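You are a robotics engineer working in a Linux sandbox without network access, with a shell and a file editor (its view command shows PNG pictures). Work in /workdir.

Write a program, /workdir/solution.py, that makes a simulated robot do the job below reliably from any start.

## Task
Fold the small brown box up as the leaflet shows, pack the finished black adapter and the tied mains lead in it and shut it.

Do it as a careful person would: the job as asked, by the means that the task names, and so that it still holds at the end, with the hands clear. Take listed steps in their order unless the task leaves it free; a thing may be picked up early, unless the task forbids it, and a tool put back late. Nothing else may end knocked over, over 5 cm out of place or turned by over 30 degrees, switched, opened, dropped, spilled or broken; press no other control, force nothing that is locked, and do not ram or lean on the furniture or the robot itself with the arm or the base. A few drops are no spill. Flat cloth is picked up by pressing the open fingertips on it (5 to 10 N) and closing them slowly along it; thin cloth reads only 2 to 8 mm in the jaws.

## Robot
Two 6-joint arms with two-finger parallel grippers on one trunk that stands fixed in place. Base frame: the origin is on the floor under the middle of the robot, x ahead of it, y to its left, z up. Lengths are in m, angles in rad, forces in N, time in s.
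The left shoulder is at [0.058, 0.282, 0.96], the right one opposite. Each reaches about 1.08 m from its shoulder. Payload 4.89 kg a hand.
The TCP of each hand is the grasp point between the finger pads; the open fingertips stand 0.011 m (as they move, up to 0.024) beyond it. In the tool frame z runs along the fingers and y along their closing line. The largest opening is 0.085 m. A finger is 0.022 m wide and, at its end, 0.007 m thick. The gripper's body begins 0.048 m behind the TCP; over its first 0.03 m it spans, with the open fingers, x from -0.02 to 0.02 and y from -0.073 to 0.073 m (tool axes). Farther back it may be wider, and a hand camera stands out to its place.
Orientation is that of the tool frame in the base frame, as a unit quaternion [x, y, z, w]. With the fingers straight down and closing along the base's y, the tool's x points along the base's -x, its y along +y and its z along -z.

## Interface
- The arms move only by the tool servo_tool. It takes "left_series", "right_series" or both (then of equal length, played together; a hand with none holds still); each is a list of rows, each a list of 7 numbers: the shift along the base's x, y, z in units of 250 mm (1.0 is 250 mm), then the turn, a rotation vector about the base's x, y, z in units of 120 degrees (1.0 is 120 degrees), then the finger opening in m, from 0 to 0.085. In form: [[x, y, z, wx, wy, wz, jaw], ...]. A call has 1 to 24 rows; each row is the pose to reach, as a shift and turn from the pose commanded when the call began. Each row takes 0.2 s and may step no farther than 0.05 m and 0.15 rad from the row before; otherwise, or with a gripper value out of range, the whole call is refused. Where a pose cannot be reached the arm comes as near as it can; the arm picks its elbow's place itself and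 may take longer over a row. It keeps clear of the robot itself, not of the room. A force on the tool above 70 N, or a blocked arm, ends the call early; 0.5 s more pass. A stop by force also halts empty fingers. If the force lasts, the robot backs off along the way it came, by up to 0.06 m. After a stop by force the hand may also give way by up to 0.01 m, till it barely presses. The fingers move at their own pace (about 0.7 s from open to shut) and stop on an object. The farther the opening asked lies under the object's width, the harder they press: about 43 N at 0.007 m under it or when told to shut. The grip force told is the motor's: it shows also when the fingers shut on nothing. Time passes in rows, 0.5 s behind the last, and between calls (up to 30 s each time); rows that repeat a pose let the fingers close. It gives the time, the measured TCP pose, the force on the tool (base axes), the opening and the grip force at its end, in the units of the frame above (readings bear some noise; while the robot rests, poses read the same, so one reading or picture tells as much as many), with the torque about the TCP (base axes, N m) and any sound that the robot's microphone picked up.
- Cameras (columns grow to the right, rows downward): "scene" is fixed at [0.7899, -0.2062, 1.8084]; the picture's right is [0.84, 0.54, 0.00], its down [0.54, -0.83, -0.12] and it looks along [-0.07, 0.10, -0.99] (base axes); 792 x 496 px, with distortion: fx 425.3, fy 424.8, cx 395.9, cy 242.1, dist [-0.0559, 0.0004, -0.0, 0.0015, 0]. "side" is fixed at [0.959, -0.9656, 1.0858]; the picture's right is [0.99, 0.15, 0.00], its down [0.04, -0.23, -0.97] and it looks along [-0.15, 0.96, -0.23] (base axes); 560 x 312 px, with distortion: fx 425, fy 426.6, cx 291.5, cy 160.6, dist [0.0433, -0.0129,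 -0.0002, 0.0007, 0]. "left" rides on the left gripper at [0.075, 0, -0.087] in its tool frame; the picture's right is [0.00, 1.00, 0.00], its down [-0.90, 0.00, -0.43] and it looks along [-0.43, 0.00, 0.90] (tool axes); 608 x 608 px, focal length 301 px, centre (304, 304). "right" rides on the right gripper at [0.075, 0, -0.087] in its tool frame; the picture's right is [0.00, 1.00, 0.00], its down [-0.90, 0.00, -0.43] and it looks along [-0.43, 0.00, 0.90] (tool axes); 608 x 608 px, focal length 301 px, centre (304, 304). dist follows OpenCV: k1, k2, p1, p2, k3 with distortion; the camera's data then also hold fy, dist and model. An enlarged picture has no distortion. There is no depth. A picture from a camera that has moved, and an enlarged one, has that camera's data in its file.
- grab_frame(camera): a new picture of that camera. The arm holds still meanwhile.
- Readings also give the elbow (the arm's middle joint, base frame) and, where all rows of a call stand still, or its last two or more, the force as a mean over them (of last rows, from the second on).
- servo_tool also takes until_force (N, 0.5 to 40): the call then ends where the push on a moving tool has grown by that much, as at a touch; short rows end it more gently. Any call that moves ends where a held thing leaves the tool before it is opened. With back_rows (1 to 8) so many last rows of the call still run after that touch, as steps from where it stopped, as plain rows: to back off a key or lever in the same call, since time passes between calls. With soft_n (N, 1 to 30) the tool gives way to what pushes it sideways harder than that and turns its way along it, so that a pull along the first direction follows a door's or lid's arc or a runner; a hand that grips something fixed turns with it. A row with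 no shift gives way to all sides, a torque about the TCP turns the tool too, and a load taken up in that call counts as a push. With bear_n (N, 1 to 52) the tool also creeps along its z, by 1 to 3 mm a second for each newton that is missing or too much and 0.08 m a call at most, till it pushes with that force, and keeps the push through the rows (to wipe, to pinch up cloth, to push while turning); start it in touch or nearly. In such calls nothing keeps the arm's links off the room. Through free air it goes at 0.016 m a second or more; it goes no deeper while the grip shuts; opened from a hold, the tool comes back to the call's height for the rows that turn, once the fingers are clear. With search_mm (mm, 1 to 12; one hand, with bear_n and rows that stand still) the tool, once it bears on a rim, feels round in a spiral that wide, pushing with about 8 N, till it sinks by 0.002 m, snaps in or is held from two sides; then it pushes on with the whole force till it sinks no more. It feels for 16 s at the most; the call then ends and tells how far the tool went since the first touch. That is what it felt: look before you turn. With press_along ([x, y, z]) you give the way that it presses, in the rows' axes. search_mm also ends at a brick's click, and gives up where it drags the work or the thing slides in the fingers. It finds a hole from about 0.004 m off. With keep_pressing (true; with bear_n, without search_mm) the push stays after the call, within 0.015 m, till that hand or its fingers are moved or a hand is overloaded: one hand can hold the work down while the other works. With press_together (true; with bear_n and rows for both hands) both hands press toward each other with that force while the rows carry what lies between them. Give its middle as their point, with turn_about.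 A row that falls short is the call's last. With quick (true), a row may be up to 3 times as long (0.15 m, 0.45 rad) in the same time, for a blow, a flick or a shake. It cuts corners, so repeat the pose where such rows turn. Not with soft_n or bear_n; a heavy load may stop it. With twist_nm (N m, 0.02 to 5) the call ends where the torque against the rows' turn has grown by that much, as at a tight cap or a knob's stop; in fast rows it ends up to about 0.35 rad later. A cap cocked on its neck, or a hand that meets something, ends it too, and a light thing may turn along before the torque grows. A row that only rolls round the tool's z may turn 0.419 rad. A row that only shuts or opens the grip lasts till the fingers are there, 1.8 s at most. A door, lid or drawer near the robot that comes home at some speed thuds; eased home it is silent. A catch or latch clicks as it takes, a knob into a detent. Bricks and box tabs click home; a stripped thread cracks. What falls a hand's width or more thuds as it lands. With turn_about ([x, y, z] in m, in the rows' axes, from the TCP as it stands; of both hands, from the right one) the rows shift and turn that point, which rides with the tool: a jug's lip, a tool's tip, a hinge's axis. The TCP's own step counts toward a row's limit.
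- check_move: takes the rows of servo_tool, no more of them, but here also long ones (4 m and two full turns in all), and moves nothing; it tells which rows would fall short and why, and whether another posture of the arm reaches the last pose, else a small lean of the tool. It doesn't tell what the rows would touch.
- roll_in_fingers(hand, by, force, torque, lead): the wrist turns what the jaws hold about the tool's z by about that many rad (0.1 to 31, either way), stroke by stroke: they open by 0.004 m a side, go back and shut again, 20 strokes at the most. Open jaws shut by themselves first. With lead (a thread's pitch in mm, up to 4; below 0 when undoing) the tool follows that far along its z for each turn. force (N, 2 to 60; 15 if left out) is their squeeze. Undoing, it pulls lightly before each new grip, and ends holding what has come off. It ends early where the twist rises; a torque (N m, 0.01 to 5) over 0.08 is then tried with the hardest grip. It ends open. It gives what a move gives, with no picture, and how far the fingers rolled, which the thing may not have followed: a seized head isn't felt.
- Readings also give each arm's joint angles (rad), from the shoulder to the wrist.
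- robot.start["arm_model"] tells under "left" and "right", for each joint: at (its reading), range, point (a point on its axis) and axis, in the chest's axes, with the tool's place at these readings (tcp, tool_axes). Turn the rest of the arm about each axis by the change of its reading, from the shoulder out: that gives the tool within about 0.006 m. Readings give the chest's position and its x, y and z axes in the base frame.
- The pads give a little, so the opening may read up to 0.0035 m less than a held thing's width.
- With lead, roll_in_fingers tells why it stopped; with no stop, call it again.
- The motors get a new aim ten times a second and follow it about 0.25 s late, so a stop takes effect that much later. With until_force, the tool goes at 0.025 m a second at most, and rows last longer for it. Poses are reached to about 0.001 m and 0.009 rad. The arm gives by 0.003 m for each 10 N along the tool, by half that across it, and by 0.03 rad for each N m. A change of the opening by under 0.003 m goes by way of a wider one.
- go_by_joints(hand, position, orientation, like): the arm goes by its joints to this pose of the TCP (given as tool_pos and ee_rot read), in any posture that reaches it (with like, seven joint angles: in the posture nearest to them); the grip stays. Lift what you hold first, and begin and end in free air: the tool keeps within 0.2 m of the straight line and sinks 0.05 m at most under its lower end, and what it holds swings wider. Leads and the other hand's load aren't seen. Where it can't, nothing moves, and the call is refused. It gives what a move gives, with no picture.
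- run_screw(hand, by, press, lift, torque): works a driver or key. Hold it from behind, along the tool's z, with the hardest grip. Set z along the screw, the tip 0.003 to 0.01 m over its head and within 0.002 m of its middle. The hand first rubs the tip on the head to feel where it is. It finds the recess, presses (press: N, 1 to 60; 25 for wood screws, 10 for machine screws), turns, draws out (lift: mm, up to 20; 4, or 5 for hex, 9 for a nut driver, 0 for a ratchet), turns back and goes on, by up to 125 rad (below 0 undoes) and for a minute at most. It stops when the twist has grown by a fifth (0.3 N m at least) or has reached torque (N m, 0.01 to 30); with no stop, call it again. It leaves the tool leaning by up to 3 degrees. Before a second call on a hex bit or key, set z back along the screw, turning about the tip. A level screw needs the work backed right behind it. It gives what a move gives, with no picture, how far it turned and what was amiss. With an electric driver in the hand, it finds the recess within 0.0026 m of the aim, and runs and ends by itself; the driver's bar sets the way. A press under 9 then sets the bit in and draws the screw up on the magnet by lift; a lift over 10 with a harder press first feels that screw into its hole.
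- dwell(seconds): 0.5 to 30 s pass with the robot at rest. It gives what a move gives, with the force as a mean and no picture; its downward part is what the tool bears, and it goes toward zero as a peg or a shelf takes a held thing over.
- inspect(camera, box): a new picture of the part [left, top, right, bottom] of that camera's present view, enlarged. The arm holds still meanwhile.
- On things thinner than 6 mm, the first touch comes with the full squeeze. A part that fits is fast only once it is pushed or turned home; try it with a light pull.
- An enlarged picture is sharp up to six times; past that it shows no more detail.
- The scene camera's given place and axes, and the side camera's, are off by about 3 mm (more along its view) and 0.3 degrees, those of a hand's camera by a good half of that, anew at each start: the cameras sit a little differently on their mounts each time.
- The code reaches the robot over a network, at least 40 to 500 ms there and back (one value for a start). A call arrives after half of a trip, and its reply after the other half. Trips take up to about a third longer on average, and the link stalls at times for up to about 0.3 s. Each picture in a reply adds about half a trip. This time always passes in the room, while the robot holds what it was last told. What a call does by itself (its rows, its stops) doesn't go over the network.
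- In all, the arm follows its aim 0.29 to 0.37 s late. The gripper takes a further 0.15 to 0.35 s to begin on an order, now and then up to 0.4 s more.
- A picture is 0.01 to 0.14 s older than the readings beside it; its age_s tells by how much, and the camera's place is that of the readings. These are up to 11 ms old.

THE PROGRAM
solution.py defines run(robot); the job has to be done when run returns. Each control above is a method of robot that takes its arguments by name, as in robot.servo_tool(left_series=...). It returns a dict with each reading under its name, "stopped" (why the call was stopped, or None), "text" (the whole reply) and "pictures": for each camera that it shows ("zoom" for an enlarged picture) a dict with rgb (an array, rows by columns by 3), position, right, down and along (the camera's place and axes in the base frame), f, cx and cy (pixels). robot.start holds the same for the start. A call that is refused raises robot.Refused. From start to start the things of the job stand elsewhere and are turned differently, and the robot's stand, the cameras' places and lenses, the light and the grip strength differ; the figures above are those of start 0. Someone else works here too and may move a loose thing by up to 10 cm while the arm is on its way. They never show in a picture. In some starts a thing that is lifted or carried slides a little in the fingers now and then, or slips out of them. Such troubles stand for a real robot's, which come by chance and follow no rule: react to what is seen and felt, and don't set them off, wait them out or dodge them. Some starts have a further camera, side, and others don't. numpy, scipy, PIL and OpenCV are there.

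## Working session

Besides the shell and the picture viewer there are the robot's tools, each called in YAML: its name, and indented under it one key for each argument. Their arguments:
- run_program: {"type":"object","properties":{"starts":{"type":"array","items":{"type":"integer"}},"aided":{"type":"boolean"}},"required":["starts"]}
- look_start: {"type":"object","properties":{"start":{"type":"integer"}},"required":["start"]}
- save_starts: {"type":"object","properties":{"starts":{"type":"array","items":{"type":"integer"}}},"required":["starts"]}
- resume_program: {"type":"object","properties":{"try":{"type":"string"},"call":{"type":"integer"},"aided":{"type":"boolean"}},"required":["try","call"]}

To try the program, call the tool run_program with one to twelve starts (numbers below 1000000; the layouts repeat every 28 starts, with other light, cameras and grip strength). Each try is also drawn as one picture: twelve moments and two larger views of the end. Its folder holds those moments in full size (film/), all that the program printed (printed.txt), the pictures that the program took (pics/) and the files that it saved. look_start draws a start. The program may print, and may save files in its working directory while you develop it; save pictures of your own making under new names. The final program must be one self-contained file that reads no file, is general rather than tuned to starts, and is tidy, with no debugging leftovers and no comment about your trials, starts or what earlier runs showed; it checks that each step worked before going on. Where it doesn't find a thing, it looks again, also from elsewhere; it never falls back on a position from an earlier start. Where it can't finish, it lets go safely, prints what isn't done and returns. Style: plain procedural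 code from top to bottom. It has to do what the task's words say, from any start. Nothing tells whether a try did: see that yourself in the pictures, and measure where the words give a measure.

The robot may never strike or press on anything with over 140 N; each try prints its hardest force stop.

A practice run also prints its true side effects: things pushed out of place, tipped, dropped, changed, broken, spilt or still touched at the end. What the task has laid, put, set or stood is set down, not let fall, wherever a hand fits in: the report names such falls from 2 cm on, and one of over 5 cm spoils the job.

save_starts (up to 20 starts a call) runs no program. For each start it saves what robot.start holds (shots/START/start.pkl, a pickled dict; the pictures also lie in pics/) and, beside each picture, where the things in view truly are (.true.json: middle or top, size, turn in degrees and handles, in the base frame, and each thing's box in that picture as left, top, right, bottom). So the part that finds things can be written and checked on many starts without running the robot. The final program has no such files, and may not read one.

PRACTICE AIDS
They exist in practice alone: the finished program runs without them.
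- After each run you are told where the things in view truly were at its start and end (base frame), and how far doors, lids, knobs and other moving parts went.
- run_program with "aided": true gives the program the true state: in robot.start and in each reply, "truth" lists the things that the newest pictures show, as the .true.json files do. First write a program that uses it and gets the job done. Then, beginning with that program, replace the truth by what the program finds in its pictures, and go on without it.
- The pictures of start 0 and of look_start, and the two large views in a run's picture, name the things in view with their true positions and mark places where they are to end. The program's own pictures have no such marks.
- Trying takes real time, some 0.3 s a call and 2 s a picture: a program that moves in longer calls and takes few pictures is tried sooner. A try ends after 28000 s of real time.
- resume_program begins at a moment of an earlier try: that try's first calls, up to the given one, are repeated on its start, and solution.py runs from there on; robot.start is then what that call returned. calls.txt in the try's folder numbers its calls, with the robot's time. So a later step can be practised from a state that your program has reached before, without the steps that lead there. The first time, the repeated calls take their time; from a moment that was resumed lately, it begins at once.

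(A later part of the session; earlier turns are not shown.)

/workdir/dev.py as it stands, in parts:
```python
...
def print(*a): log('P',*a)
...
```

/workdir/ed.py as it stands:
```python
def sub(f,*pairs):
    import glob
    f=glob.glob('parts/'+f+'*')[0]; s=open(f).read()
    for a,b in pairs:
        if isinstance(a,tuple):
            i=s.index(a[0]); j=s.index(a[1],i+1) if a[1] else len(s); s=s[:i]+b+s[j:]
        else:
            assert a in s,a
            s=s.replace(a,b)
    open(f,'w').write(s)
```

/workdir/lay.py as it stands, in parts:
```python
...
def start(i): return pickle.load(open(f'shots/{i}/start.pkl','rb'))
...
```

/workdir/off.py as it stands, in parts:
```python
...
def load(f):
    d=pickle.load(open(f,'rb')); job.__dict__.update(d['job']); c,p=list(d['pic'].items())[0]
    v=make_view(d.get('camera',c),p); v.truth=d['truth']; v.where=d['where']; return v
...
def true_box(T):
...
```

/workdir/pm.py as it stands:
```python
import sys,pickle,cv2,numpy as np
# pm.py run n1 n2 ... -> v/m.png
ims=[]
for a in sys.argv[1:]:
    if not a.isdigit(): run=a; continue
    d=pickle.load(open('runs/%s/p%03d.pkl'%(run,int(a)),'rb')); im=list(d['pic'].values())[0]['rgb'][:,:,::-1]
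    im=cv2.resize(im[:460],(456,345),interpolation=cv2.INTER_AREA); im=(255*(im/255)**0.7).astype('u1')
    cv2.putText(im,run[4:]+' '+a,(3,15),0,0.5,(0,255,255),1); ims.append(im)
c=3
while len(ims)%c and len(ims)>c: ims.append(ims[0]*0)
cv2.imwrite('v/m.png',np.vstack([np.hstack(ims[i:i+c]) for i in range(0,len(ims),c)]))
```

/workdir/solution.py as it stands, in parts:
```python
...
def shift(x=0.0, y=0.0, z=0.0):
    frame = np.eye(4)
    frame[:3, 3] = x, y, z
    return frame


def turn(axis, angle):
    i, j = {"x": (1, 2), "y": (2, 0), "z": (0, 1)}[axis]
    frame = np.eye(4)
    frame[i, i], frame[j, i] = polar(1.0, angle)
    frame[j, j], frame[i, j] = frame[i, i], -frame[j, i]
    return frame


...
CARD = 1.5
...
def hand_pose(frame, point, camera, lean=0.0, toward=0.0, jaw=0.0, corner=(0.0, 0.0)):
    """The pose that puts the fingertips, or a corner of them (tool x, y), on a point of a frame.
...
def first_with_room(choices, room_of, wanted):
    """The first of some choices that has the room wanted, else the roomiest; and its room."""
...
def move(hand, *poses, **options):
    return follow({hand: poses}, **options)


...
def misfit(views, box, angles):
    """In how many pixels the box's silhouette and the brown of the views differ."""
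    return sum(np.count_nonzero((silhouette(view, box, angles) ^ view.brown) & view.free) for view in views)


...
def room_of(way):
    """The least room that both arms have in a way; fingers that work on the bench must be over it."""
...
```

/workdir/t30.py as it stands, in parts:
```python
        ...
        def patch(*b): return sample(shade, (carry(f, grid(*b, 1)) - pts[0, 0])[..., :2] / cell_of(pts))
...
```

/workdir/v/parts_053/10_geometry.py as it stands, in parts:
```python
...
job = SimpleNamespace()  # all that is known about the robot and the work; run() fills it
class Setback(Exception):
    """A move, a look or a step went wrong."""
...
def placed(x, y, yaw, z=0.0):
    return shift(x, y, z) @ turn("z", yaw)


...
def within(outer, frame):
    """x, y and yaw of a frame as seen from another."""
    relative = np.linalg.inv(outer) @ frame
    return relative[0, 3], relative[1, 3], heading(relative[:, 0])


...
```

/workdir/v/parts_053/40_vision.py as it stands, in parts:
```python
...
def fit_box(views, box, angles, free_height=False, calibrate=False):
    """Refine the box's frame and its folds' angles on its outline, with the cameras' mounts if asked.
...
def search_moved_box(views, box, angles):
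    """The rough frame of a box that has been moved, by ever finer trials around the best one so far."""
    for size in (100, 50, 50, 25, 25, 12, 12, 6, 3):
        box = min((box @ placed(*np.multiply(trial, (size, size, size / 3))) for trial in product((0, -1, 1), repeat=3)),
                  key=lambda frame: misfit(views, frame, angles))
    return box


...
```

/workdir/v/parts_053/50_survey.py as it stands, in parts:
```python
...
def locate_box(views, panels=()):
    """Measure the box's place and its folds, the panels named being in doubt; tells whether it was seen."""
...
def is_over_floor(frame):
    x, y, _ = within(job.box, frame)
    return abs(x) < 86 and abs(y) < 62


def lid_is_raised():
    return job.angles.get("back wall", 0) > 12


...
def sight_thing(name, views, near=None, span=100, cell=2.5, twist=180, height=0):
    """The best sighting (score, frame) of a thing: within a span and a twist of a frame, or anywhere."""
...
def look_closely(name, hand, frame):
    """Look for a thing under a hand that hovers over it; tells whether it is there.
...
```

View /workdir/v/m.png

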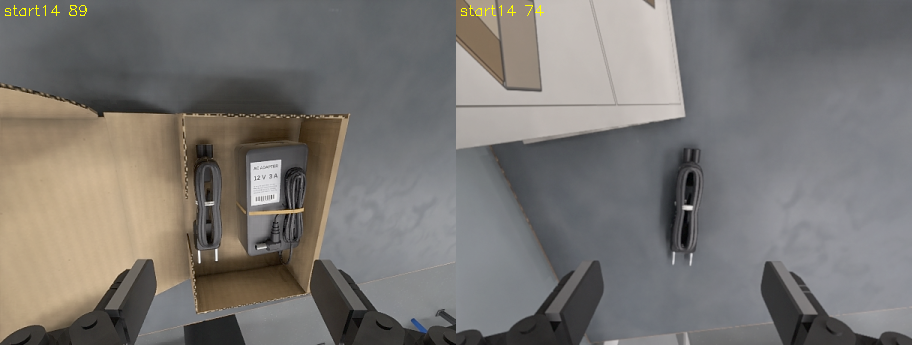

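```bash
cd /workdir && cat > e.py <<'E'
from ed import sub
sub('40',('''    return beside - np.median(patch(-48, 42, -9, 10)) > 0.35 and patch(-6, 15, -10, 11).max() > 0.4
''','''    dark = -0.05 if is_over_floor(job.bench @ frame) else beside - 0.35
    return np.median(patch(-48, 42, -9, 10)) < dark and patch(-6, 15, -10, 11).max() > 0.4
'''))
sub('50',('''def look_closely(name, hand, frame):
''','''def look_closely(name, hand, frame, twist=180):
'''),
('''    sightings = {height: sight_thing(name, [view], frame, 160, 1.5, 60 if is_over_floor(frame) else 180, height)
''','''    sightings = {height: sight_thing(name, [view], frame, 160, 1.5, 60 if is_over_floor(frame) else twist, height)
'''))
sub('70',('''    """Grip a thing so that it can be put at one of some places; gives the way chosen."""
    for _ in range(4):
''','''    """Grip a thing so that it can be put at one of some places; gives the way chosen.

    The first close look settles which end of the thing is which."""
    for twist in (180, 90, 90, 90):
'''),
('job.things.pop(name)):\n            raise Setback(f"the {name} is no','job.things.pop(name), twist):\n            raise Setback(f"the {name} is no'))
E
python3 e.py; cat t21.py; (time PARTS=v/parts_053 python3 t21.py lead > v/o1.txt) 2>&1 | grep real & (python3 t21.py lead > v/o2.txt); wait; tail -15 v/o1.txt; echo; tail -15 v/o2.txt
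```

```text
exec(open('off.py').read())
import random; random.seed(1); name=sys.argv[1]
fs=[]
for r in sorted(glob.glob('runs/04[14]*')+glob.glob('runs/038*')):
    L=open(r+'/log.txt').read().split('\n'); P=[(i,l) for i,l in enumerate(L) if ' pic ' in l and 'scene' not in l][11:]
    d=[i for i,l in enumerate(L) if l.startswith('DROP '+name)]; after=[l for i,l in P if d and i>d[0]]
    fs+=[r+'/p%03d.pkl'%int(l.split()[1]) for l in after[:4]+[l for l in after if 'closely' in l][:5]+[l for i,l in random.sample(P,3)]+[l for i,l in P if 'closely' in l][-1:]]
R={}
for f in sorted(set(fs)):
    v=load(f); t=v.truth['finished black adapter' if name=='adapter' else 'tied mains lead']; c=np.array(t['centre'])*1000; cl='closely' in v.where
    if name=='lead': job.things['adapter']=job.things.get('adapter',true_thing(v.truth,'adapter'))
    pts=grid(-40,500,-520,520,2.5) if not cl else grid(-160,160,-160,160,1.5)+(*within(job.bench,measured_pose(v.camera)[0])[:2],0)
    T=list((tumbled_adapters if name=='adapter' else lambda *a:[])(v,pts)); D=lambda fr:np.linalg.norm(fr[:2,3]-c[:2])<32
    vis=from_above([v],[v.brown],c[None,None])[1][0,0] and (not cl or np.linalg.norm(measured_pose(v.camera)[0][:2,3]-c[:2])<60)
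    s,fr=search_thing(name,v,pts,np.arange(0,360,3 if cl else 5))
    for k in ['tumb true']*any(map(D,T))+['tumb FALSE']*(not all(map(D,T)))+['ok' if s>=LIKELY and D(fr) else 'WRONG' if s>=LIKELY else 'missed' if vis else 'none']:
        R.setdefault((cl,k),[]).append(f[6:8]+'_'+f[14:-4])
for k,v in sorted(R.items()): print(k,len(v),*(v[:9] if k[1] in('tumb FALSE','WRONG','missed') else []))
real	1m35.955s
(False, 'WRONG') 2 38_2/p229 41_5/p260
(False, 'missed') 11 38_2/p298 38_25/p291 41_22/p286 44_0/p287 44_14/p278 44_19/p373 44_22/p386 44_22/p387 44_5/p334
(False, 'none') 26
(False, 'ok') 41
(True, 'WRONG') 1 44_5/p483
(True, 'missed') 8 41_22/p293 41_22/p303 41_22/p316 41_22/p326 41_22/p339 41_22/p374 44_0/p313 44_22/p406
(True, 'none') 19
(True, 'ok') 37

(False, 'WRONG') 2 38_2/p229 41_5/p260
(False, 'missed') 9 38_2/p298 38_25/p291 41_22/p286 44_0/p287 44_14/p278 44_19/p373 44_22/p386 44_5/p334 44_8/p300
(False, 'none') 26
(False, 'ok') 43
(True, 'WRONG') 1 44_5/p483
(True, 'missed') 8 41_22/p293 41_22/p303 41_22/p316 41_22/p326 41_22/p339 41_22/p374 44_0/p313 44_22/p406
(True, 'none') 19
(True, 'ok') 37
```

```bash
cd /workdir && grep -v "^   \. .*pic\|^   \. " runs/057*/log.txt | cut -c1-200 | head -70; ls runs/057*/film
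```

```text
RESUMED [np.float64(0.5), np.float64(1.0)] LS=91 RS=91 LF=90 RF=90 FW=90 WT=87 IW=92 LW=87 RW=92 FL=73
S NOTSEEN 0.34 [ -0.4 -11.5 -2.2] BW=-999(29) LB=-999(89) RB=-999(89)
S NOTSEEN 0.32 [ -0.4 -11.5 -2.2] BW=-999(29) LB=-999(89)
S NOTSEEN 0.42 [ -0.4 -11.5 -2.2] BW=-999(29) LB=-999(89)
S  0.66 [-0.6 47.3 0.2] BW=-999(31) LB=-999(89)
C adapter True [-1. -1. -1.]
T adapter [10.  4.  0.]
S  0.85 [-1.3 0.9 0. ] BW=4(1)
P Trouble as I tried to pack the adapter: the adapter does not lie flat in the box
S  0.83 [-1.2 0.8 -0. ] BW=4(0)
C adapter True [-3.  0. -6.]
T adapter [-143.   59.   87.]
S  0.83 [ 0.1 -0.4 0. ] LID=22(8) LW=71(86) LB=76(89)
P Trouble as I tried to stand the lid up: the arms have no room for it
S  0.82 [ 0.2 -0.6 0.1] BW=0(6) LID=22(12) LW=71(86) LB=76(89)
C adapter True [-7.  0. -5.]
T adapter [-221.   45.   19.]
S  0.89 [0.3 0.1 0.3] LW=74(84) LB=78(89)
B slid to [170.   0. 180.]
S  0.81 [-0.4 0. -0.1] LB=79(89)
C adapter True [-3. -1. -1.]
T adapter [ -90. -123.    0.]
S  0.75 [ 2. -0.6 0.2]
C lead True [-1. -1. -1.]
P Trouble as I tried to stand the lid up: the holding hand did not come down where it should
S  0.78 [ 1.5 -0.8 0.3] BW=6(-2)
C lead True [-1. -1. -1.]
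C adapter True [-1.  1. -2.]
T adapter [-100.  320.   54.]
C lead True [ 0. -2. -1.]
T lead [ -51. -128.    9.]
S NOTSEEN 0.00 [-245.4 -190.6 -50. ]
S NOTSEEN 0.00 [-245.4 -190.6 -50. ]
S NOTSEEN 0.01 [-245.4 -190.6 -50. ]
S NOTSEEN 0.00 [-245.4 -190.6 -50. ]
S NOTSEEN 0.00 [-245.4 -190.6 -50. ]
P Trouble as I tried to stand the lid up: the box was not found
S NOTSEEN 0.04 [-245.4 -190.6 -50. ] BW=0(-2)
S NOTSEEN 0.00 [-245.4 -190.6 -50. ] BW=0(-2)
S NOTSEEN 0.01 [-245.4 -190.6 -50. ] BW=0(-2)
S NOTSEEN 0.00 [-245.4 -190.6 -50. ] BW=0(-2)
S NOTSEEN 0.00 [-245.4 -190.6 -50. ] BW=0(-2)
P Trouble as I tried to pack the adapter: the box was not found
S NOTSEEN 0.02 [-245.4 -190.6 -50. ] BW=0(-2)
S NOTSEEN 0.01 [-245.4 -190.6 -50. ] BW=0(-2)
S NOTSEEN 0.00 [-245.4 -190.6 -50. ] BW=0(-2)
S NOTSEEN 0.00 [-245.4 -190.6 -50. ] BW=0(-2)
S NOTSEEN 0.00 [-245.4 -190.6 -50. ] BW=0(-2)
S NOTSEEN 0.00 [-238.9 -187.3 -49. ] BW=0(35)
S  0.90 [ 0. -0.1 -0. ] BW=0(1)
C adapter True [-2. -1. -2.]
T adapter [-223.  -94.    5.]
S  0.95 [-1.3 0.1 -0.2]
B slid to [170.   0. 180.]
S  0.88 [-0.3 -0.2 0. ]
C adapter True [-3. -0. -3.]
T adapter [ -89. -122.   -0.]
S  0.86 [0.4 0.1 0. ]
S  0.69 [0.9 0.7 0.1] BW=0(1) FL=26(74)
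C adapter True [-2.  1. -3.]
   ! 231 1405 set_down>lower_until_touch  l [-163.4 34. 24.3] F[ 2.7 -0.6 -1.9] j59.7 LS=89 LB=70 BW=-4 LID=19 LW=53 stopped in row 24 (left hand): the held thing left the tool; the commanded pose is 
P Trouble as I tried to stand the lid up: stopped in row 24 (left hand): the held thing left the tool; the commanded pose is now the measured one
S  0.73 [ 0.1 -0.2 0.1] BW=0(0) FL=29(74) LB=73(89)
C adapter True [-3. -1. -2.]
T adapter [193. 126.  26.]
S NOTSEEN 0.00 [-131.6 -189.9 44.4] FL=29(74) LB=74(89)
S NOTSEEN 0.00 [-131.6 -189.9 44.4] FL=29(74) LB=74(89)
S NOTSEEN 0.00 [-131.6 -189.9 44.4] FL=29(74) LB=74(89)
S NOTSEEN 0.00 [-131.6 -189.9 44.4] FL=29(74) LB=74(89)
S NOTSEEN 0.00 [-131.6 -189.9 44.4] FL=29(74) LB=74(89)
00_0s.png
01_43s.png
02_97s.png
03_149s.png
04_255s.png
05_377s.png
06_594s.png
07_826s.png
08_987s.png
09_1136s.png
10_1400s.png
11_1579s.png
```

```bash
cd /workdir && cat runs/05[03]*/log.txt runs/04[5-9]*/log.txt | grep "^S " | awk '{print ($2=="NOTSEEN")?$3:$2}' | sort | uniq -c | awk '{printf "%s:%s ",$2,$1}'; echo; grep -n "pic" runs/057*/log.txt | head -24 | awk '{print $3,$4,$6}' | tr '\n' ';'; python3 pm.py 057_start9 2 3 16 24 25
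```

```text
0.67:1 0.70:1 0.71:5 0.73:2 0.74:1 0.75:1 0.82:1 0.84:1 0.85:5 0.86:3 0.87:11 0.88:12 0.89:11 0.90:17 0.91:38 0.92:53 0.93:60 0.94:61 0.95:57 0.96:61 0.97:58 0.98:58 0.99:65 1.00:41 
2 survey>look_from left;3 survey>look_from right;5 survey>look_from left;6 survey>look_from right;8 survey>look_from left;9 survey>look_from right;11 survey>look_from left;12 survey>look_from right;13 789 l;14 f>look_closely right;15 794 r;16 799 r;17 806 r;23 survey>look_from left;24 survey>look_from right;26 survey>look_from left;27 survey>look_from right;28 834 l;29 f>look_closely right;30 838 r;31 843 r;32 850 r;38 survey>look_from left;39 survey>look_from right;Traceback (most recent call last):
  File "/workdir/pm.py", line 6, in <module>
    d=pickle.load(open('runs/%s/p%03d.pkl'%(run,int(a)),'rb')); im=list(d['pic'].values())[0]['rgb'][:,:,::-1]
                  ~~~~^^^^^^^^^^^^^^^^^^^^^^^^^^^^^^^^^^^^^^^
FileNotFoundError: [Errno 2] No such file or directory: 'runs/057_start9/p016.pkl'
```

```bash
cd /workdir && cat pm.py; python3 pm.py 057_start9 2 3 14 23 24 29
```

```text
import sys,pickle,cv2,numpy as np
# pm.py run n1 n2 ... -> v/m.png
ims=[]
for a in sys.argv[1:]:
    if not a.isdigit(): run=a; continue
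    d=pickle.load(open('runs/%s/p%03d.pkl'%(run,int(a)),'rb')); im=list(d['pic'].values())[0]['rgb'][:,:,::-1]
    im=cv2.resize(im[:460],(456,345),interpolation=cv2.INTER_AREA); im=(255*(im/255)**0.7).astype('u1')
    cv2.putText(im,run[4:]+' '+a,(3,15),0,0.5,(0,255,255),1); ims.append(im)
c=3
while len(ims)%c and len(ims)>c: ims.append(ims[0]*0)
cv2.imwrite('v/m.png',np.vstack([np.hstack(ims[i:i+c]) for i in range(0,len(ims),c)]))
```

View /workdir/v/m.png

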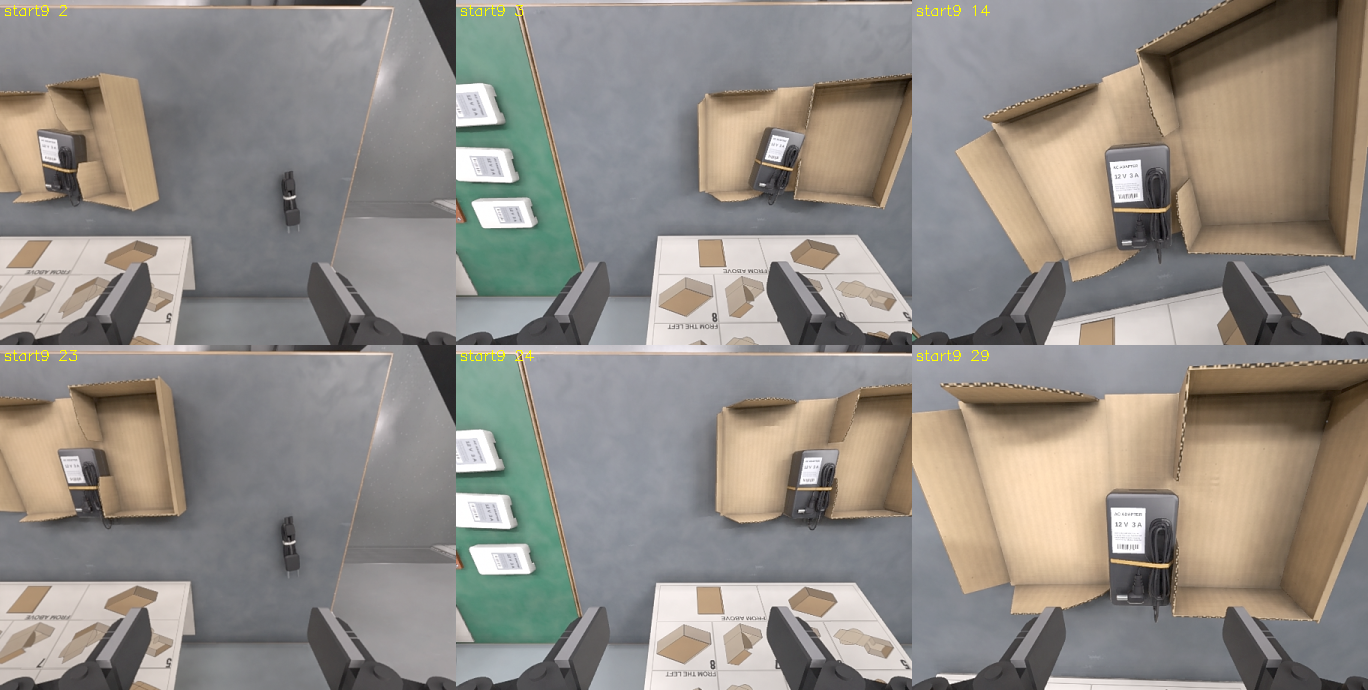

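```bash
cd /workdir && grep -v " pic \(left\|right\) *$" runs/057*/log.txt | sed -n '7,100p' | cut -c1-175 | grep -v "look_from>travel"
```

```text
S NOTSEEN 0.42 [ -0.4 -11.5 -2.2] BW=-999(29) LB=-999(89)
S  0.66 [-0.6 47.3 0.2] BW=-999(31) LB=-999(89)
   . 13 789 pick_up>travel  l [ -43.3 -222.5 329.4] F[0.1 0.1 0.6] j85.0 r [-28.4 61.6 145.7] F[ 0.6 -0.3 -0.1] j85.0 LB=88 BW=28 
C adapter True [-1. -1. -1.]
   . 15 794 take_to>pick_up  r [-28.9 60.5 107.7] F[-0.3 -0.7 0.2] j85.0  
   . 16 799 pick_up>lower_until_touch  r [-27.3 61. 23.5] F[-0.4 -1. 1.4] j85.0 BW=35 
   . 17 806 take_to>pick_up  r [-30.6 56.9 25.6] F[ -1. -10.7 22.1] j60.4 LB=91 BW=8 LID=-1 LW=85 
   . 18 808 set_down>travel  r [ 8.5 4.8 109.2] F[ 1. 0.4 -2.3] j59.9 BW=7 
   . 19 814 set_down>lower_until_touch TOUCH r [10.9 3.6 27.2] F[ 0.3 0.4 -0.6] j59.6  
   . 20 816 set_down>set_jaw  r [10.1 3.6 28.6] F[ 0.6 -0.2 -0.5] j64.8 BW=4 LID=-0 
   . 21 818 take_to>set_down  r [ 10.1 2.5 104. ] F[ 0.2 -0.2 -0.3] j64.8  
T adapter [10.  4.  0.]
S  0.85 [-1.3 0.9 0. ] BW=4(1)
P Trouble as I tried to pack the adapter: the adapter does not lie flat in the box
S  0.83 [-1.2 0.8 -0. ] BW=4(0)
   . 28 834 pick_up>travel  l [ -92.1 -139.3 329.2] F[-0.8 -1. -0.4] j85.0 r [-37.9 88.5 123.2] F[0.2 0.2 0.5] j85.0  
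C adapter True [-3.  0. -6.]
   . 30 838 take_to>pick_up  r [-38.7 90.1 108. ] F[ 0.2 0.3 -0.2] j85.0  
   . 31 843 pick_up>lower_until_touch  r [-37.9 90.4 23.1] F[-0.1 0.1 -0.2] j85.0  
   . 32 850 take_to>pick_up  r [-38.2 90.3 16.1] F[-0.6 -2.7 2.9] j60.1 LB=94 BW=0 
   . 33 854 set_down>travel  r [-143.1 59.2 109.5] F[ 0.5 -0.1 -3.3] j59.5 LB=71 LID=3 
   . 34 859 set_down>lower_until_touch TOUCH r [-142.1 58.5 43.6] F[ 3. -0.4 -2.1] j59.5 LS=89 LB=72 BW=-4 LID=20 LW=78 
   . 35 861 set_down>set_jaw  r [-142.9 58.6 45.5] F[ 3. -0.1 0.5] j65.3 LB=75 BW=0 LID=23 LW=71 
   . 36 863 take_to>set_down  r [-141. 59. 120.5] F[-0.3 -0.1 0.1] j64.7 LB=76 
T adapter [-143.   59.   87.]
S  0.83 [ 0.1 -0.4 0. ] LID=22(8) LW=71(86) LB=76(89)
P Trouble as I tried to stand the lid up: the arms have no room for it
S  0.82 [ 0.2 -0.6 0.1] BW=0(6) LID=22(12) LW=71(86) LB=76(89)
   . 43 881 pick_up>travel  l [-54.6 101.4 121.7] F[ 0.1 -0.5 0.5] j85.0 r [196.7 122.5 330.7] F[ 0.1 -0.2 0.8] j85.0  
C adapter True [-7.  0. -5.]
   . 45 886 take_to>pick_up  l [-65. 98.3 107.3] F[ 0.7 -0.9 -0.1] j85.0  
   . 46 891 pick_up>lower_until_touch  l [-64.4 96.1 23.6] F[-0.5 0.1 -0.5] j85.0  
   . 47 898 take_to>pick_up  l [-64. 95.4 16.5] F[ 0.7 -2.4 3.3] j60.2 LB=80 LID=22 LW=75 
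   . 48 901 set_down>travel  l [-222.1 44.4 52. ] F[ 0.9 -0.3 -2.9] j59.8 LB=77 BW=2 LID=7 
   . 49 904 set_down>lower_until_touch TOUCH l [-221.6 45.2 16.1] F[ 0. -0.2 0.1] j59.8 LID=11 
   . 50 906 set_down>set_jaw  l [-221.5 45.2 17.2] F[ 0.2 -0.5 -0.3] j64.7 BW=0 LID=13 
   . 51 908 take_to>set_down  l [-222.9 45.7 93.7] F[0.8 0.4 0.1] j64.7  
T adapter [-221.   45.   19.]
S  0.89 [0.3 0.1 0.3] LW=74(84) LB=78(89)
   . 55 918 slide_box>travel  l [-87.6 0.6 88.1] F[ 0. -0.4 0.5] j26.2 r [357.9 127.3 330.7] F[0.1 0.2 0.1] j85.0  
   . 56 922 slide_box>lower_until_touch  l [-87. 0.1 32.4] F[-0.3 -0.1 -0.2] j26.2  
   . 57 925 slide_box>set_jaw  l [-87.2 0.1 31.9] F[-0.7 -0.4 -0.4] j2.0  
   . 58 930 f>slide_box  l [85.2 98.5 32.3] F[-1.5 -0.8 0.3] j2.0 LB=79 LID=4 
   . 59 932 slide_box>set_jaw  l [85.2 98.7 32.8] F[ 0.3 -0.4 0.8] j25.9  
   . 60 933 f>slide_box  l [85.3 99.4 91.9] F[ 0.2 -0.4 0. ] j25.9  
B slid to [170.   0. 180.]
S  0.81 [-0.4 0. -0.1] LB=79(89)
   . 64 945 pick_up>travel  l [ -52.3 -278.6 330.2] F[-0.2 0.8 0.9] j85.0 r [-63.4 97. 121.3] F[-0.6 0.6 -0.2] j85.0  
C adapter True [-3. -1. -1.]
   . 66 949 take_to>pick_up  r [-63.8 95.3 106.9] F[-0.3 -0.3 1.7] j85.0  
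   . 67 954 pick_up>lower_until_touch  r [-63.8 95.2 22.6] F[ 0.3 -1.3 0. ] j85.0  
   . 68 961 take_to>pick_up  r [-63.8 94.7 15.1] F[-0.2 -1.1 0.1] j59.7  
   . 69 964 set_down>travel  r [ -89.5 -121.6 107.6] F[-0.1 -0.1 -1.9] j59.7  
   . 70 970 set_down>lower_until_touch TOUCH r [ -90. -124.4 34.7] F[-0.4 -0.9 0.4] j59.7 LS=91 BW=-6 
   . 71 972 set_down>set_jaw  r [ -89.6 -123. 35.7] F[-0.4 -0.4 -0.2] j64.7 LB=82 BW=4 LID=6 
   . 72 974 take_to>set_down  r [ -89.7 -121.9 111.5] F[ 0.1 0.7 -0.5] j64.7  
T adapter [ -90. -123.    0.]
S  0.75 [ 2. -0.6 0.2]
   . 79 make_room>survey pic scene 
   . 80 992 hover_and_look>travel  l [-60.8 -73.8 119.5] F[-0.5 -0. -0.1] j85.0 r [-95.8 492.5 329.5] F[-0.2 0.5 -0.3] j84.9  
C lead True [-1. -1. -1.]
   . 82 997 take_places>travel  l [ 0.4 -0.1 86.6] F[-0.5 -0.2 0.5] j0.1 r [ -0.8 251.8 80.1] F[-0.7 -0.3 -0.5] j40.0  
   . 83 1002 take_places>lower_until_touch TOUCH l [-1.1 -0.7 24.1] F[0.9 0.6 0.3] j0.1 BW=8 LID=4 
P Trouble as I tried to stand the lid up: the holding hand did not come down where it should
   . 85 1004 let_go>draw_back  l [ -1.1 -25.1 91.6] F[ 0.6 -0.5 0.1] j0.1 LB=84 
   . 86 1006 let_go>set_jaw  r [ -0.8 252.4 82. ] F[-0.2 0.1 -0.5] j51.9  
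   . 88 1009 let_go>draw_back  r [ -1.1 270.1 150. ] F[ 0.4 0.6 -0.1] j51.9 BW=6 
S  0.78 [ 1.5 -0.8 0.3] BW=6(-2)
   . 95 f>survey pic scene 
   . 96 1027 hover_and_look>travel  l [-60.6 -68.4 117.9] F[-0.1 0.8 -0.7] j85.0 r [-95. 493.1 329.5] F[-0.2 -0.2 -0.6] j85.0  
C lead True [-1. -1. -1.]
   . 98 1031 pick_up>travel  l [-64. 99.8 123. ] F[-1. -0.7 0.5] j85.0 r [-93.3 493.4 330.4] F[-0.2 -0.1 -0.2] j85.0  
C adapter True [-1.  1. -2.]
   . 100 1035 take_to>pick_up  l [-64.4 98.8 107.9] F[0.1 0.3 0.2] j85.0  
   . 101 1041 pick_up>lower_until_touch  l [-64.2 98.5 23.2] F[0.1 0.3 1.1] j85.0  
   . 102 1048 take_to>pick_up  l [-64.5 97.9 19. ] F[0.5 0. 8.4] j61.8 LB=85 BW=-0 LID=8 
   . 103 1051 set_down>travel  l [-103.5 320. 101.9] F[ 0.1 0.5 -1.8] j61.1  
   . 104 1057 set_down>lower_until_touch TOUCH l [-98.5 319.9 14.7] F[-0.1 -0. -2.7] j59.5 LS=89 LID=5 
   . 105 1059 set_down>set_jaw  l [-98.4 320.1 16.6] F[ 0.5 -0.3 0.5] j64.9  
   . 106 1061 take_to>set_down  l [-96.1 321.1 91.3] F[-0.3 0.8 -0.9] j64.9  
T adapter [-100.  320.   54.]
   . 107 1065 pick_up>travel  l [-61.8 -66.2 120.6] F[-0.5 -1.9 -0.1] j84.7 r [-92.6 493.1 331.1] F[0.6 0.2 0. ] j85.0  
C lead True [ 0. -2. -1.]
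```

```bash
cd /workdir && cat > e.py <<'E'
from ed import sub
sub('10',('"floor": (None, np.eye(4), rect','"floor": (None, placed(0, 62.2, -90), rect'))
sub('50',(('def locate_box(','    for panel in panels:'),'''def locate_box(views, panels=()):
    """Measure the box's place and its folds, the panels named being in doubt; tells whether it was seen.

    A thing that has fallen on the raised lid presses it down, and tips the floor up as far."""
    angles = {panel: angle for panel, angle in job.angles.items() if panel != "floor"}
    agreement, box, _ = fit_box(views, job.box, angles)
    if agreement < 0.7:
        shapes = [angles, {**angles, "floor": angles["back wall"]}] if lid_is_raised() else [angles]
        for shape in shapes:
            trial, found, _ = fit_box(views, search_moved_box(views, job.box, shape), shape)
            if trial > agreement:
                agreement, box, angles = trial, found, shape
'''))
sub('10',('from operator import itemgetter\n','from operator import itemgetter\n'))
E
python3 e.py; cat > t31.py <<'E'
from off import *
for a,b in ((2,3),(5,6),(8,9),(11,12),(23,24)):
    v=[load('runs/057_start9/p%03d.pkl'%n) for n in (a,b)]
    if a==23: job.box,job.angles=last
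    t=time.time(); ok=locate_box(v,['back wall']); last=job.box,job.angles
    print(a,ok,round(fit_box(v,job.box,job.angles)[0],2),np.array(within(true_box(v[1].truth),job.box)),{k:round(x) for k,x in job.angles.items() if k in('floor','back wall','lid')},round(time.time()-t,1), np.array(within(job.bench,job.box)))
E
python3 t31.py
```

```text
2 True 0.83 [ 1.3 -7.8  0.2] {'back wall': 30, 'lid': -2, 'floor': 27} 3.5 [ 186.9   50.  -177.6]
5 True 0.84 [-0.1 -2.2  0.1] {'back wall': 28, 'lid': -2, 'floor': 25} 3.4 [ 188.4   44.5 -177.7]
8 True 0.89 [-0.8 -7.4  0.1] {'back wall': 29, 'lid': -3, 'floor': 27} 3.6 [ 189.    49.6 -177.8]
11 True 0.92 [ 0.  -7.7  0.2] {'back wall': 30, 'lid': -2, 'floor': 28} 2.8 [ 188.2   50.  -177.6]
23 True 0.85 [-1.4  0.9  0.1] {'back wall': 3, 'lid': -2} 3.2 [ 139.8   76.5 -177. ]
```

```bash
cd /workdir && cat > fin.sh <<'E'
#!/bin/bash
cat parts/*.py > solution.py; python3 -m py_compile solution.py
python3 - <<'P'
import ast,re,collections,builtins
s=open('solution.py').read(); t=ast.parse(s)
loads=collections.Counter(n.id for n in ast.walk(t) if isinstance(n,ast.Name) and isinstance(n.ctx,ast.Load))
top=set()
for n in t.body:
    if isinstance(n,(ast.FunctionDef,ast.ClassDef)): top.add(n.name)
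    elif isinstance(n,ast.Assign): top|={m.id for x in n.targets for m in ast.walk(x) if isinstance(m,ast.Name)}
    elif isinstance(n,(ast.Import,ast.ImportFrom)): top|={(a.asname or a.name) for a in n.names}
print('unused',[n for n in top if not loads[n] and n!='run'])
for f in t.body:
    if isinstance(f,ast.FunctionDef):
        st={n.id for n in ast.walk(f) if isinstance(n,ast.Name) and isinstance(n.ctx,ast.Store)}|{a.arg for a in ast.walk(f) if isinstance(a,ast.arg)}|{n.name for n in ast.walk(f) if isinstance(n,(ast.FunctionDef,ast.ExceptHandler)) and n is not f and n.name}
        ld={n.id for n in ast.walk(f) if isinstance(n,ast.Name) and isinstance(n.ctx,ast.Load)}
        u=[x for x in st-ld if not x.startswith('_')]; m=[x for x in ld-st-top if not hasattr(builtins,x)]; sh=st&top
        if u or m or sh: print(f.name,'unused',u,'undefined',m,'shadow',sh)
L=s.split('\n'); print(len(L),'lines; longest',max(map(len,L)),'over 120:',[i+1 for i,l in enumerate(L) if len(l)>120])
print('blank runs',[s[:m.start()].count('\n') for m in re.finditer(r'\n{4,}',s)],'tight defs',[s[:m.start()].count('\n') for m in re.finditer(r'[^\n]\n(def|class) ',s)], 'io',re.findall(r'open\(|pickle|truth',s))
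P
E
chmod +x fin.sh; ./fin.sh; python3 t20.py 1 24 25 2>&1 | tail -5
```

```text
unused []
first_with_room unused [] undefined [] shadow {'room_of'}
1764 lines; longest 124 over 120: [686, 1084, 1114]
blank runs [] tight defs [] io []
24 0 FAIL fold up the right side TypeError('lc() takes 3 positional arguments but 4 were given') 2s
25 0 FAIL fold up the left wing TypeError('lc() takes 3 positional arguments but 4 were given') 3s
```

```bash
cd /workdir && grep -n "def lc" t20.py; sed -i 's/def lc(\([^)]*\))/def lc(\1,tw=0)/' t20.py; for n in 686 1084 1114; do sed -n ${n}p solution.py; done; cat > e.py <<'E'
from ed import sub
sub('20',('def first_with_room(choices, room_of, wanted):','def first_with_room(choices, measure, wanted):'),('room = room_of(choice)','room = measure(choice)'))
sub('40',('''        box = min((box @ placed(*np.multiply(trial, (size, size, size / 3))) for trial in product((0, -1, 1), repeat=3)),
                  key=lambda frame: misfit(views, frame, angles))
''','''        trials = [box @ placed(size * x, size * y, size * yaw / 3) for x, y, yaw in product((0, -1, 1), repeat=3)]
        box = min(trials, key=lambda trial: misfit(views, trial, angles))
'''))
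sub('60',('''    move(hand, *[arc(angle, radius + 1.5, lean * share, overhang=6.5)
                 for angle, share in ((low, 0), (low, 0), (low + 1, 0), (13, 0.2), (18, 0.5), (25, 0.8), (32, 1), (40, 1))],
''','''    rise = ((low, 0), (low, 0), (low + 1, 0), (13, 0.2), (18, 0.5), (25, 0.8), (32, 1), (40, 1))
    move(hand, *[arc(angle, radius + 1.5, lean * share, overhang=6.5) for angle, share in rise],
'''),('''    ear = box @ shift(side * (86 + outward), end * 60, CARD / 2) @ turn("y", side * lean) @ turn("z", side * end * angle)
    return hand_pose(ear, (0, end * 38, 30), camera, jaw=jaw)
''','''    hinge = box @ shift(side * (86 + outward), end * 60, CARD / 2) @ turn("y", side * lean)
    return hand_pose(hinge @ turn("z", side * end * angle), (0, end * 38, 30), camera, jaw=jaw)
'''))
E
python3 e.py; ./fin.sh; python3 t20.py 1 24 25 26 27 2>&1 | tail -5
```

```text
22:def lc(n,h,f): job.things[n]=f; return True
32:def lc(n,h,f):
        box = min((box @ placed(*np.multiply(trial, (size, size, size / 3))) for trial in product((0, -1, 1), repeat=3)),
                 for angle, share in ((low, 0), (low, 0), (low + 1, 0), (13, 0.2), (18, 0.5), (25, 0.8), (32, 1), (40, 1))],
    ear = box @ shift(side * (86 + outward), end * 60, CARD / 2) @ turn("y", side * lean) @ turn("z", side * end * angle)
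unused []
1764 lines; longest 120 over 120: []
blank runs [] tight defs [] io []
```

```bash
cd /workdir && tail -12 t20.py; rm -rf v/parts_058; cp -r parts v/parts_058; cp solution.py v/solution_058.py
```

```text
    job.things[n]=f; return True
off.look_closely=lc
for i in map(int,sys.argv[2:]):
    MOVED[0]=0
    prep(i); W.clear(); t=time.time(); J=lambda s,a:placed(*rng.normal(0,s,2),rng.normal(0,a))
    job.box=job.box@J(1,.3); job.bench=job.bench@J(3,.3); job.leaflet=job.leaflet@J(3,.5); job.things={n:f@J(3,2) for n,f in job.things.items()}
    job.aim={h:lookout_pose(h,*LOOKOUTS[0]) for h in HANDS}
    steps=list_steps(); steps[:2]=sorted(steps[:2],key=lambda s:-max(map(room_of,s.ways(job.box)))); e=''
    try:
        while steps: carry_out(steps); steps.pop(0)
    except Exception as x: e='FAIL %s %r'%(steps[0].title,x)
    if e or min([v[0] for v in W.values()]+[0])<-5: print(i,MOVED[0],e,*['%s %d %s;'%(k,*v) for k,v in W.items() if v[0]<-5],'%.0fs'%(time.time()-t),flush=True)
```

run_program:
  starts: [136,137,138,139,140,141,142,143,144,145,146,147]

```text
start 136: the program ran to its end; ended at 851 s after 315 calls; force stops 0; side effects: none; picture: runs/058_start136/film.png
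truly, at the start (base frame, m): small brown box middle [0.762, -0.037, 0.741], turned 42.0 degrees; finished black adapter middle [0.972, -0.209, 0.764], turned 168.0 degrees; small brown box inside top [0.761, -0.036, 0.742], turned 42.0 degrees; tied mains lead middle [0.526, 0.219, 0.754], turned -91.0 degrees; small brown box lid flap middle [0.588, 0.155, 0.741], turned to -0.0 degrees (shut 90.0, open 0.0); small brown box right lid wing middle [0.718, 0.166, 0.741], turned to 0.0 degrees (shut 90.0, open 0.0); small brown box lid middle [0.643, 0.094, 0.741], turned to -0.0 degrees (shut 90.0, open 0.0); line lamp switch rocker middle [0.838, 0.343, 1.193], turned to 7.0 degrees (shut -7.0, open 7.0); small brown box back wall middle [0.701, 0.03, 0.741], turned to -0.0 degrees (shut 90.0, open 0.0); small brown box left lid wing middle [0.564, 0.027, 0.741], turned to 0.0 degrees (shut 90.0, open 0.0); small brown box right back ear middle [0.787, 0.105, 0.741], turned to 0.0 degrees (shut 90.0, open 0.0); small brown box left back ear middle [0.618, -0.047, 0.741], turned to 0.0 degrees (shut 90.0, open 0.0); leaflet middle [0.945, 0.117, 0.883], turned -39.0 degrees; small brown box left side middle [0.677, -0.114, 0.741], turned to -0.0 degrees (shut 90.0, open 0.0); small brown box left front ear middle [0.737, -0.18, 0.741], turned to -0.0 degrees (shut 90.0, open 0.0); small brown box right side middle [0.846, 0.039, 0.741], turned to -0.0 degrees (shut 90.0, open 0.0)
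truly, at the end (base frame, m): small brown box middle [0.683, -0.022, 0.741], turned 35.0 degrees; finished black adapter middle [0.695, -0.039, 0.765], turned -55.0 degrees; small brown box inside top [0.682, -0.021, 0.742], turned 35.0 degrees; tied mains lead middle [0.662, 0.008, 0.756], turned 34.0 degrees; small brown box wall top middle [0.717, -0.071, 0.797], turned to 87.3 degrees (shut 90.0, open 0.0); line lamp switch rocker middle [0.838, 0.343, 1.193], turned to 7.0 degrees (shut -7.0, open 7.0); small brown box back wall middle [0.647, 0.03, 0.769], turned to 87.9 degrees (shut 90.0, open 0.0); small brown box right back ear middle [0.695, 0.059, 0.768], turned to 89.6 degrees (shut 90.0, open 0.0); small brown box lid middle [0.68, -0.017, 0.796], turned to 92.6 degrees (shut 90.0, open 0.0); small brown box front wall middle [0.718, -0.073, 0.769], turned to 89.5 degrees (shut 90.0, open 0.0); small brown box right front ear middle [0.763, -0.039, 0.768], turned to 89.6 degrees (shut 90.0, open 0.0); small brown box lid flap middle [0.713, -0.066, 0.772], turned to 87.3 degrees (shut 90.0, open 0.0); small brown box inner wall middle [0.715, -0.069, 0.77], turned to 92.0 degrees (shut 90.0, open 0.0); small brown box left back ear middle [0.603, -0.004, 0.768], turned to 89.6 degrees (shut 90.0, open 0.0); small brown box left front ear middle [0.671, -0.103, 0.768], turned to 89.6 degrees (shut 90.0, open 0.0); small brown box right lid wing middle [0.749, 0.027, 0.775], turned to 92.2 degrees (shut 90.0, open 0.0)
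truly, parts that move: small brown box lid flap turns from 90 (shut) to 0 (open) degrees: -0 at the start, -0 to 123.9 on the way, 87.3 at the end; small brown box right lid wing turns from 90 (shut) to 0 (open) degrees: 0 at the start, 0 to 154.7 on the way, 92.2 at the end; small brown box lid turns from 90 (shut) to 0 (open) degrees: -0 at the start, -0.7 to 92.6 on the way, 92.6 at the end; line lamp switch rocker turns from -7 (shut) to 7 (open) degrees: 7 at the start, 7 to 7 on the way, 7 at the end; small brown box back wall turns from 90 (shut) to 0 (open) degrees: -0 at the start, -0 to 90.4 on the way, 87.9 at the end; small brown box left lid wing turns from 90 (shut) to 0 (open) degrees: 0 at the start, 0 to 154.1 on the way, 91.9 at the end; small brown box right back ear turns from 90 (shut) to 0 (open) degrees: 0 at the start, -68.8 to 150 on the way, 89.6 at the end; small brown box left back ear turns from 90 (shut) to 0 (open) degrees: 0 at the start, -70.5 to 150 on the way, 89.6 at the end
Trouble as I tried to fold up the right side: the fingers did not close on the lead
The box is folded, packed and shut.

start 137: the program ran to its end; ended at 864 s after 283 calls; force stops 0; side effects: none; picture: runs/058_start137/film.png
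truly, at the start (base frame, m): small brown box middle [0.719, -0.045, 0.741], turned 44.0 degrees; finished black adapter middle [0.902, -0.282, 0.764], turned 179.0 degrees; small brown box inside top [0.718, -0.044, 0.742], turned 44.0 degrees; tied mains lead middle [0.407, 0.11, 0.754], turned 133.0 degrees; leaflet middle [0.802, 0.211, 0.883], turned -43.0 degrees; line lamp switch rocker middle [0.767, 0.343, 1.193], turned to 7.0 degrees (shut -7.0, open 7.0); small brown box right lid wing middle [0.67, 0.157, 0.741], turned to 0.0 degrees (shut 90.0, open 0.0); small brown box right back ear middle [0.74, 0.098, 0.741], turned to 0.0 degrees (shut 90.0, open 0.0); small brown box lid middle [0.597, 0.083, 0.741], turned to -0.0 degrees (shut 90.0, open 0.0); small brown box lid flap middle [0.541, 0.143, 0.741], turned to -0.0 degrees (shut 90.0, open 0.0); small brown box back wall middle [0.657, 0.021, 0.741], turned to -0.0 degrees (shut 90.0, open 0.0); small brown box right side middle [0.802, 0.034, 0.741], turned to -0.0 degrees (shut 90.0, open 0.0); small brown box left front ear middle [0.698, -0.188, 0.741], turned to -0.0 degrees (shut 90.0, open 0.0); small brown box left lid wing middle [0.52, 0.015, 0.741], turned to 0.0 degrees (shut 90.0, open 0.0); small brown box left back ear middle [0.575, -0.058, 0.741], turned to 0.0 degrees (shut 90.0, open 0.0); small brown box left side middle [0.636, -0.123, 0.741], turned to -0.0 degrees (shut 90.0, open 0.0)
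truly, at the end (base frame, m): small brown box middle [0.672, -0.094, 0.741], turned 34.0 degrees; finished black adapter middle [0.685, -0.114, 0.765], turned -55.0 degrees; small brown box inside top [0.672, -0.093, 0.742], turned 34.0 degrees; tied mains lead middle [0.652, -0.065, 0.756], turned 35.0 degrees; small brown box wall top middle [0.706, -0.144, 0.797], turned to 88.0 degrees (shut 90.0, open 0.0); small brown box right front ear middle [0.752, -0.113, 0.768], turned to 89.6 degrees (shut 90.0, open 0.0); small brown box front wall middle [0.707, -0.146, 0.769], turned to 89.5 degrees (shut 90.0, open 0.0); small brown box inner wall middle [0.704, -0.142, 0.769], turned to 91.2 degrees (shut 90.0, open 0.0); line lamp switch rocker middle [0.767, 0.343, 1.193], turned to 7.0 degrees (shut -7.0, open 7.0); small brown box lid middle [0.67, -0.09, 0.794], turned to 94.1 degrees (shut 90.0, open 0.0); small brown box lid flap middle [0.702, -0.139, 0.767], turned to 86.0 degrees (shut 90.0, open 0.0); small brown box right lid wing middle [0.739, -0.047, 0.773], turned to 92.9 degrees (shut 90.0, open 0.0); small brown box left front ear middle [0.659, -0.175, 0.768], turned to 89.6 degrees (shut 90.0, open 0.0); small brown box right side middle [0.744, -0.047, 0.769], turned to 90.8 degrees (shut 90.0, open 0.0); leaflet middle [0.802, 0.211, 0.883], turned -43.0 degrees; small brown box left lid wing middle [0.603, -0.137, 0.773], turned to 91.2 degrees (shut 90.0, open 0.0)
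truly, parts that move: line lamp switch rocker turns from -7 (shut) to 7 (open) degrees: 7 at the start, 7 to 7 on the way, 7 at the end; small brown box right lid wing turns from 90 (shut) to 0 (open) degrees: 0 at the start, 0 to 156.1 on the way, 92.9 at the end; small brown box right back ear turns from 90 (shut) to 0 (open) degrees: 0 at the start, -71.3 to 150 on the way, 89.6 at the end; small brown box lid turns from 90 (shut) to 0 (open) degrees: -0 at the start, -0.8 to 94.1 on the way, 94.1 at the end; small brown box lid flap turns from 90 (shut) to 0 (open) degrees: -0 at the start, -0 to 125 on the way, 86 at the end; small brown box back wall turns from 90 (shut) to 0 (open) degrees: -0 at the start, -0.2 to 90.6 on the way, 89 at the end; small brown box right side turns from 90 (shut) to 0 (open) degrees: -0 at the start, -0 to 161 on the way, 90.8 at the end; small brown box left front ear turns from 90 (shut) to 0 (open) degrees: -0 at the start, -72 to 150 on the way, 89.6 at the end
The box is folded, packed and shut.

start 138: the program ran to its end; ended at 759 s after 285 calls; force stops 0; side effects: none; picture: runs/058_start138/film.png
truly, at the start (base frame, m): small brown box middle [0.618, -0.033, 0.741], turned -103.0 degrees; finished black adapter middle [0.812, -0.277, 0.764], turned -111.0 degrees; small brown box inside top [0.619, -0.033, 0.742], turned -103.0 degrees; tied mains lead middle [0.593, 0.303, 0.754], turned 0.0 degrees; small brown box right side middle [0.593, -0.144, 0.741], turned to -0.0 degrees (shut 90.0, open 0.0); small brown box right front ear middle [0.506, -0.124, 0.741], turned to -0.0 degrees (shut 90.0, open 0.0); small brown box left front ear middle [0.556, 0.098, 0.741], turned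 to -0.0 degrees (shut 90.0, open 0.0); line lamp switch rocker middle [0.767, 0.343, 1.193], turned to 7.0 degrees (shut -7.0, open 7.0); small brown box right back ear middle [0.68, -0.163, 0.741], turned to 0.0 degrees (shut 90.0, open 0.0); small brown box left side middle [0.643, 0.079, 0.741], turned to -0.0 degrees (shut 90.0, open 0.0); small brown box wall top middle [0.5, -0.006, 0.741], turned to -0.0 degrees (shut 90.0, open 0.0); small brown box inner wall middle [0.471, 0.0, 0.741], turned to -0.0 degrees (shut 90.0, open 0.0); small brown box front wall middle [0.53, -0.013, 0.741], turned to -0.0 degrees (shut 90.0, open 0.0); small brown box left back ear middle [0.73, 0.059, 0.741], turned to 0.0 degrees (shut 90.0, open 0.0); small brown box right lid wing middle [0.771, -0.173, 0.741], turned to 0.0 degrees (shut 90.0, open 0.0); small brown box back wall middle [0.706, -0.052, 0.741], turned to -0.0 degrees (shut 90.0, open 0.0)
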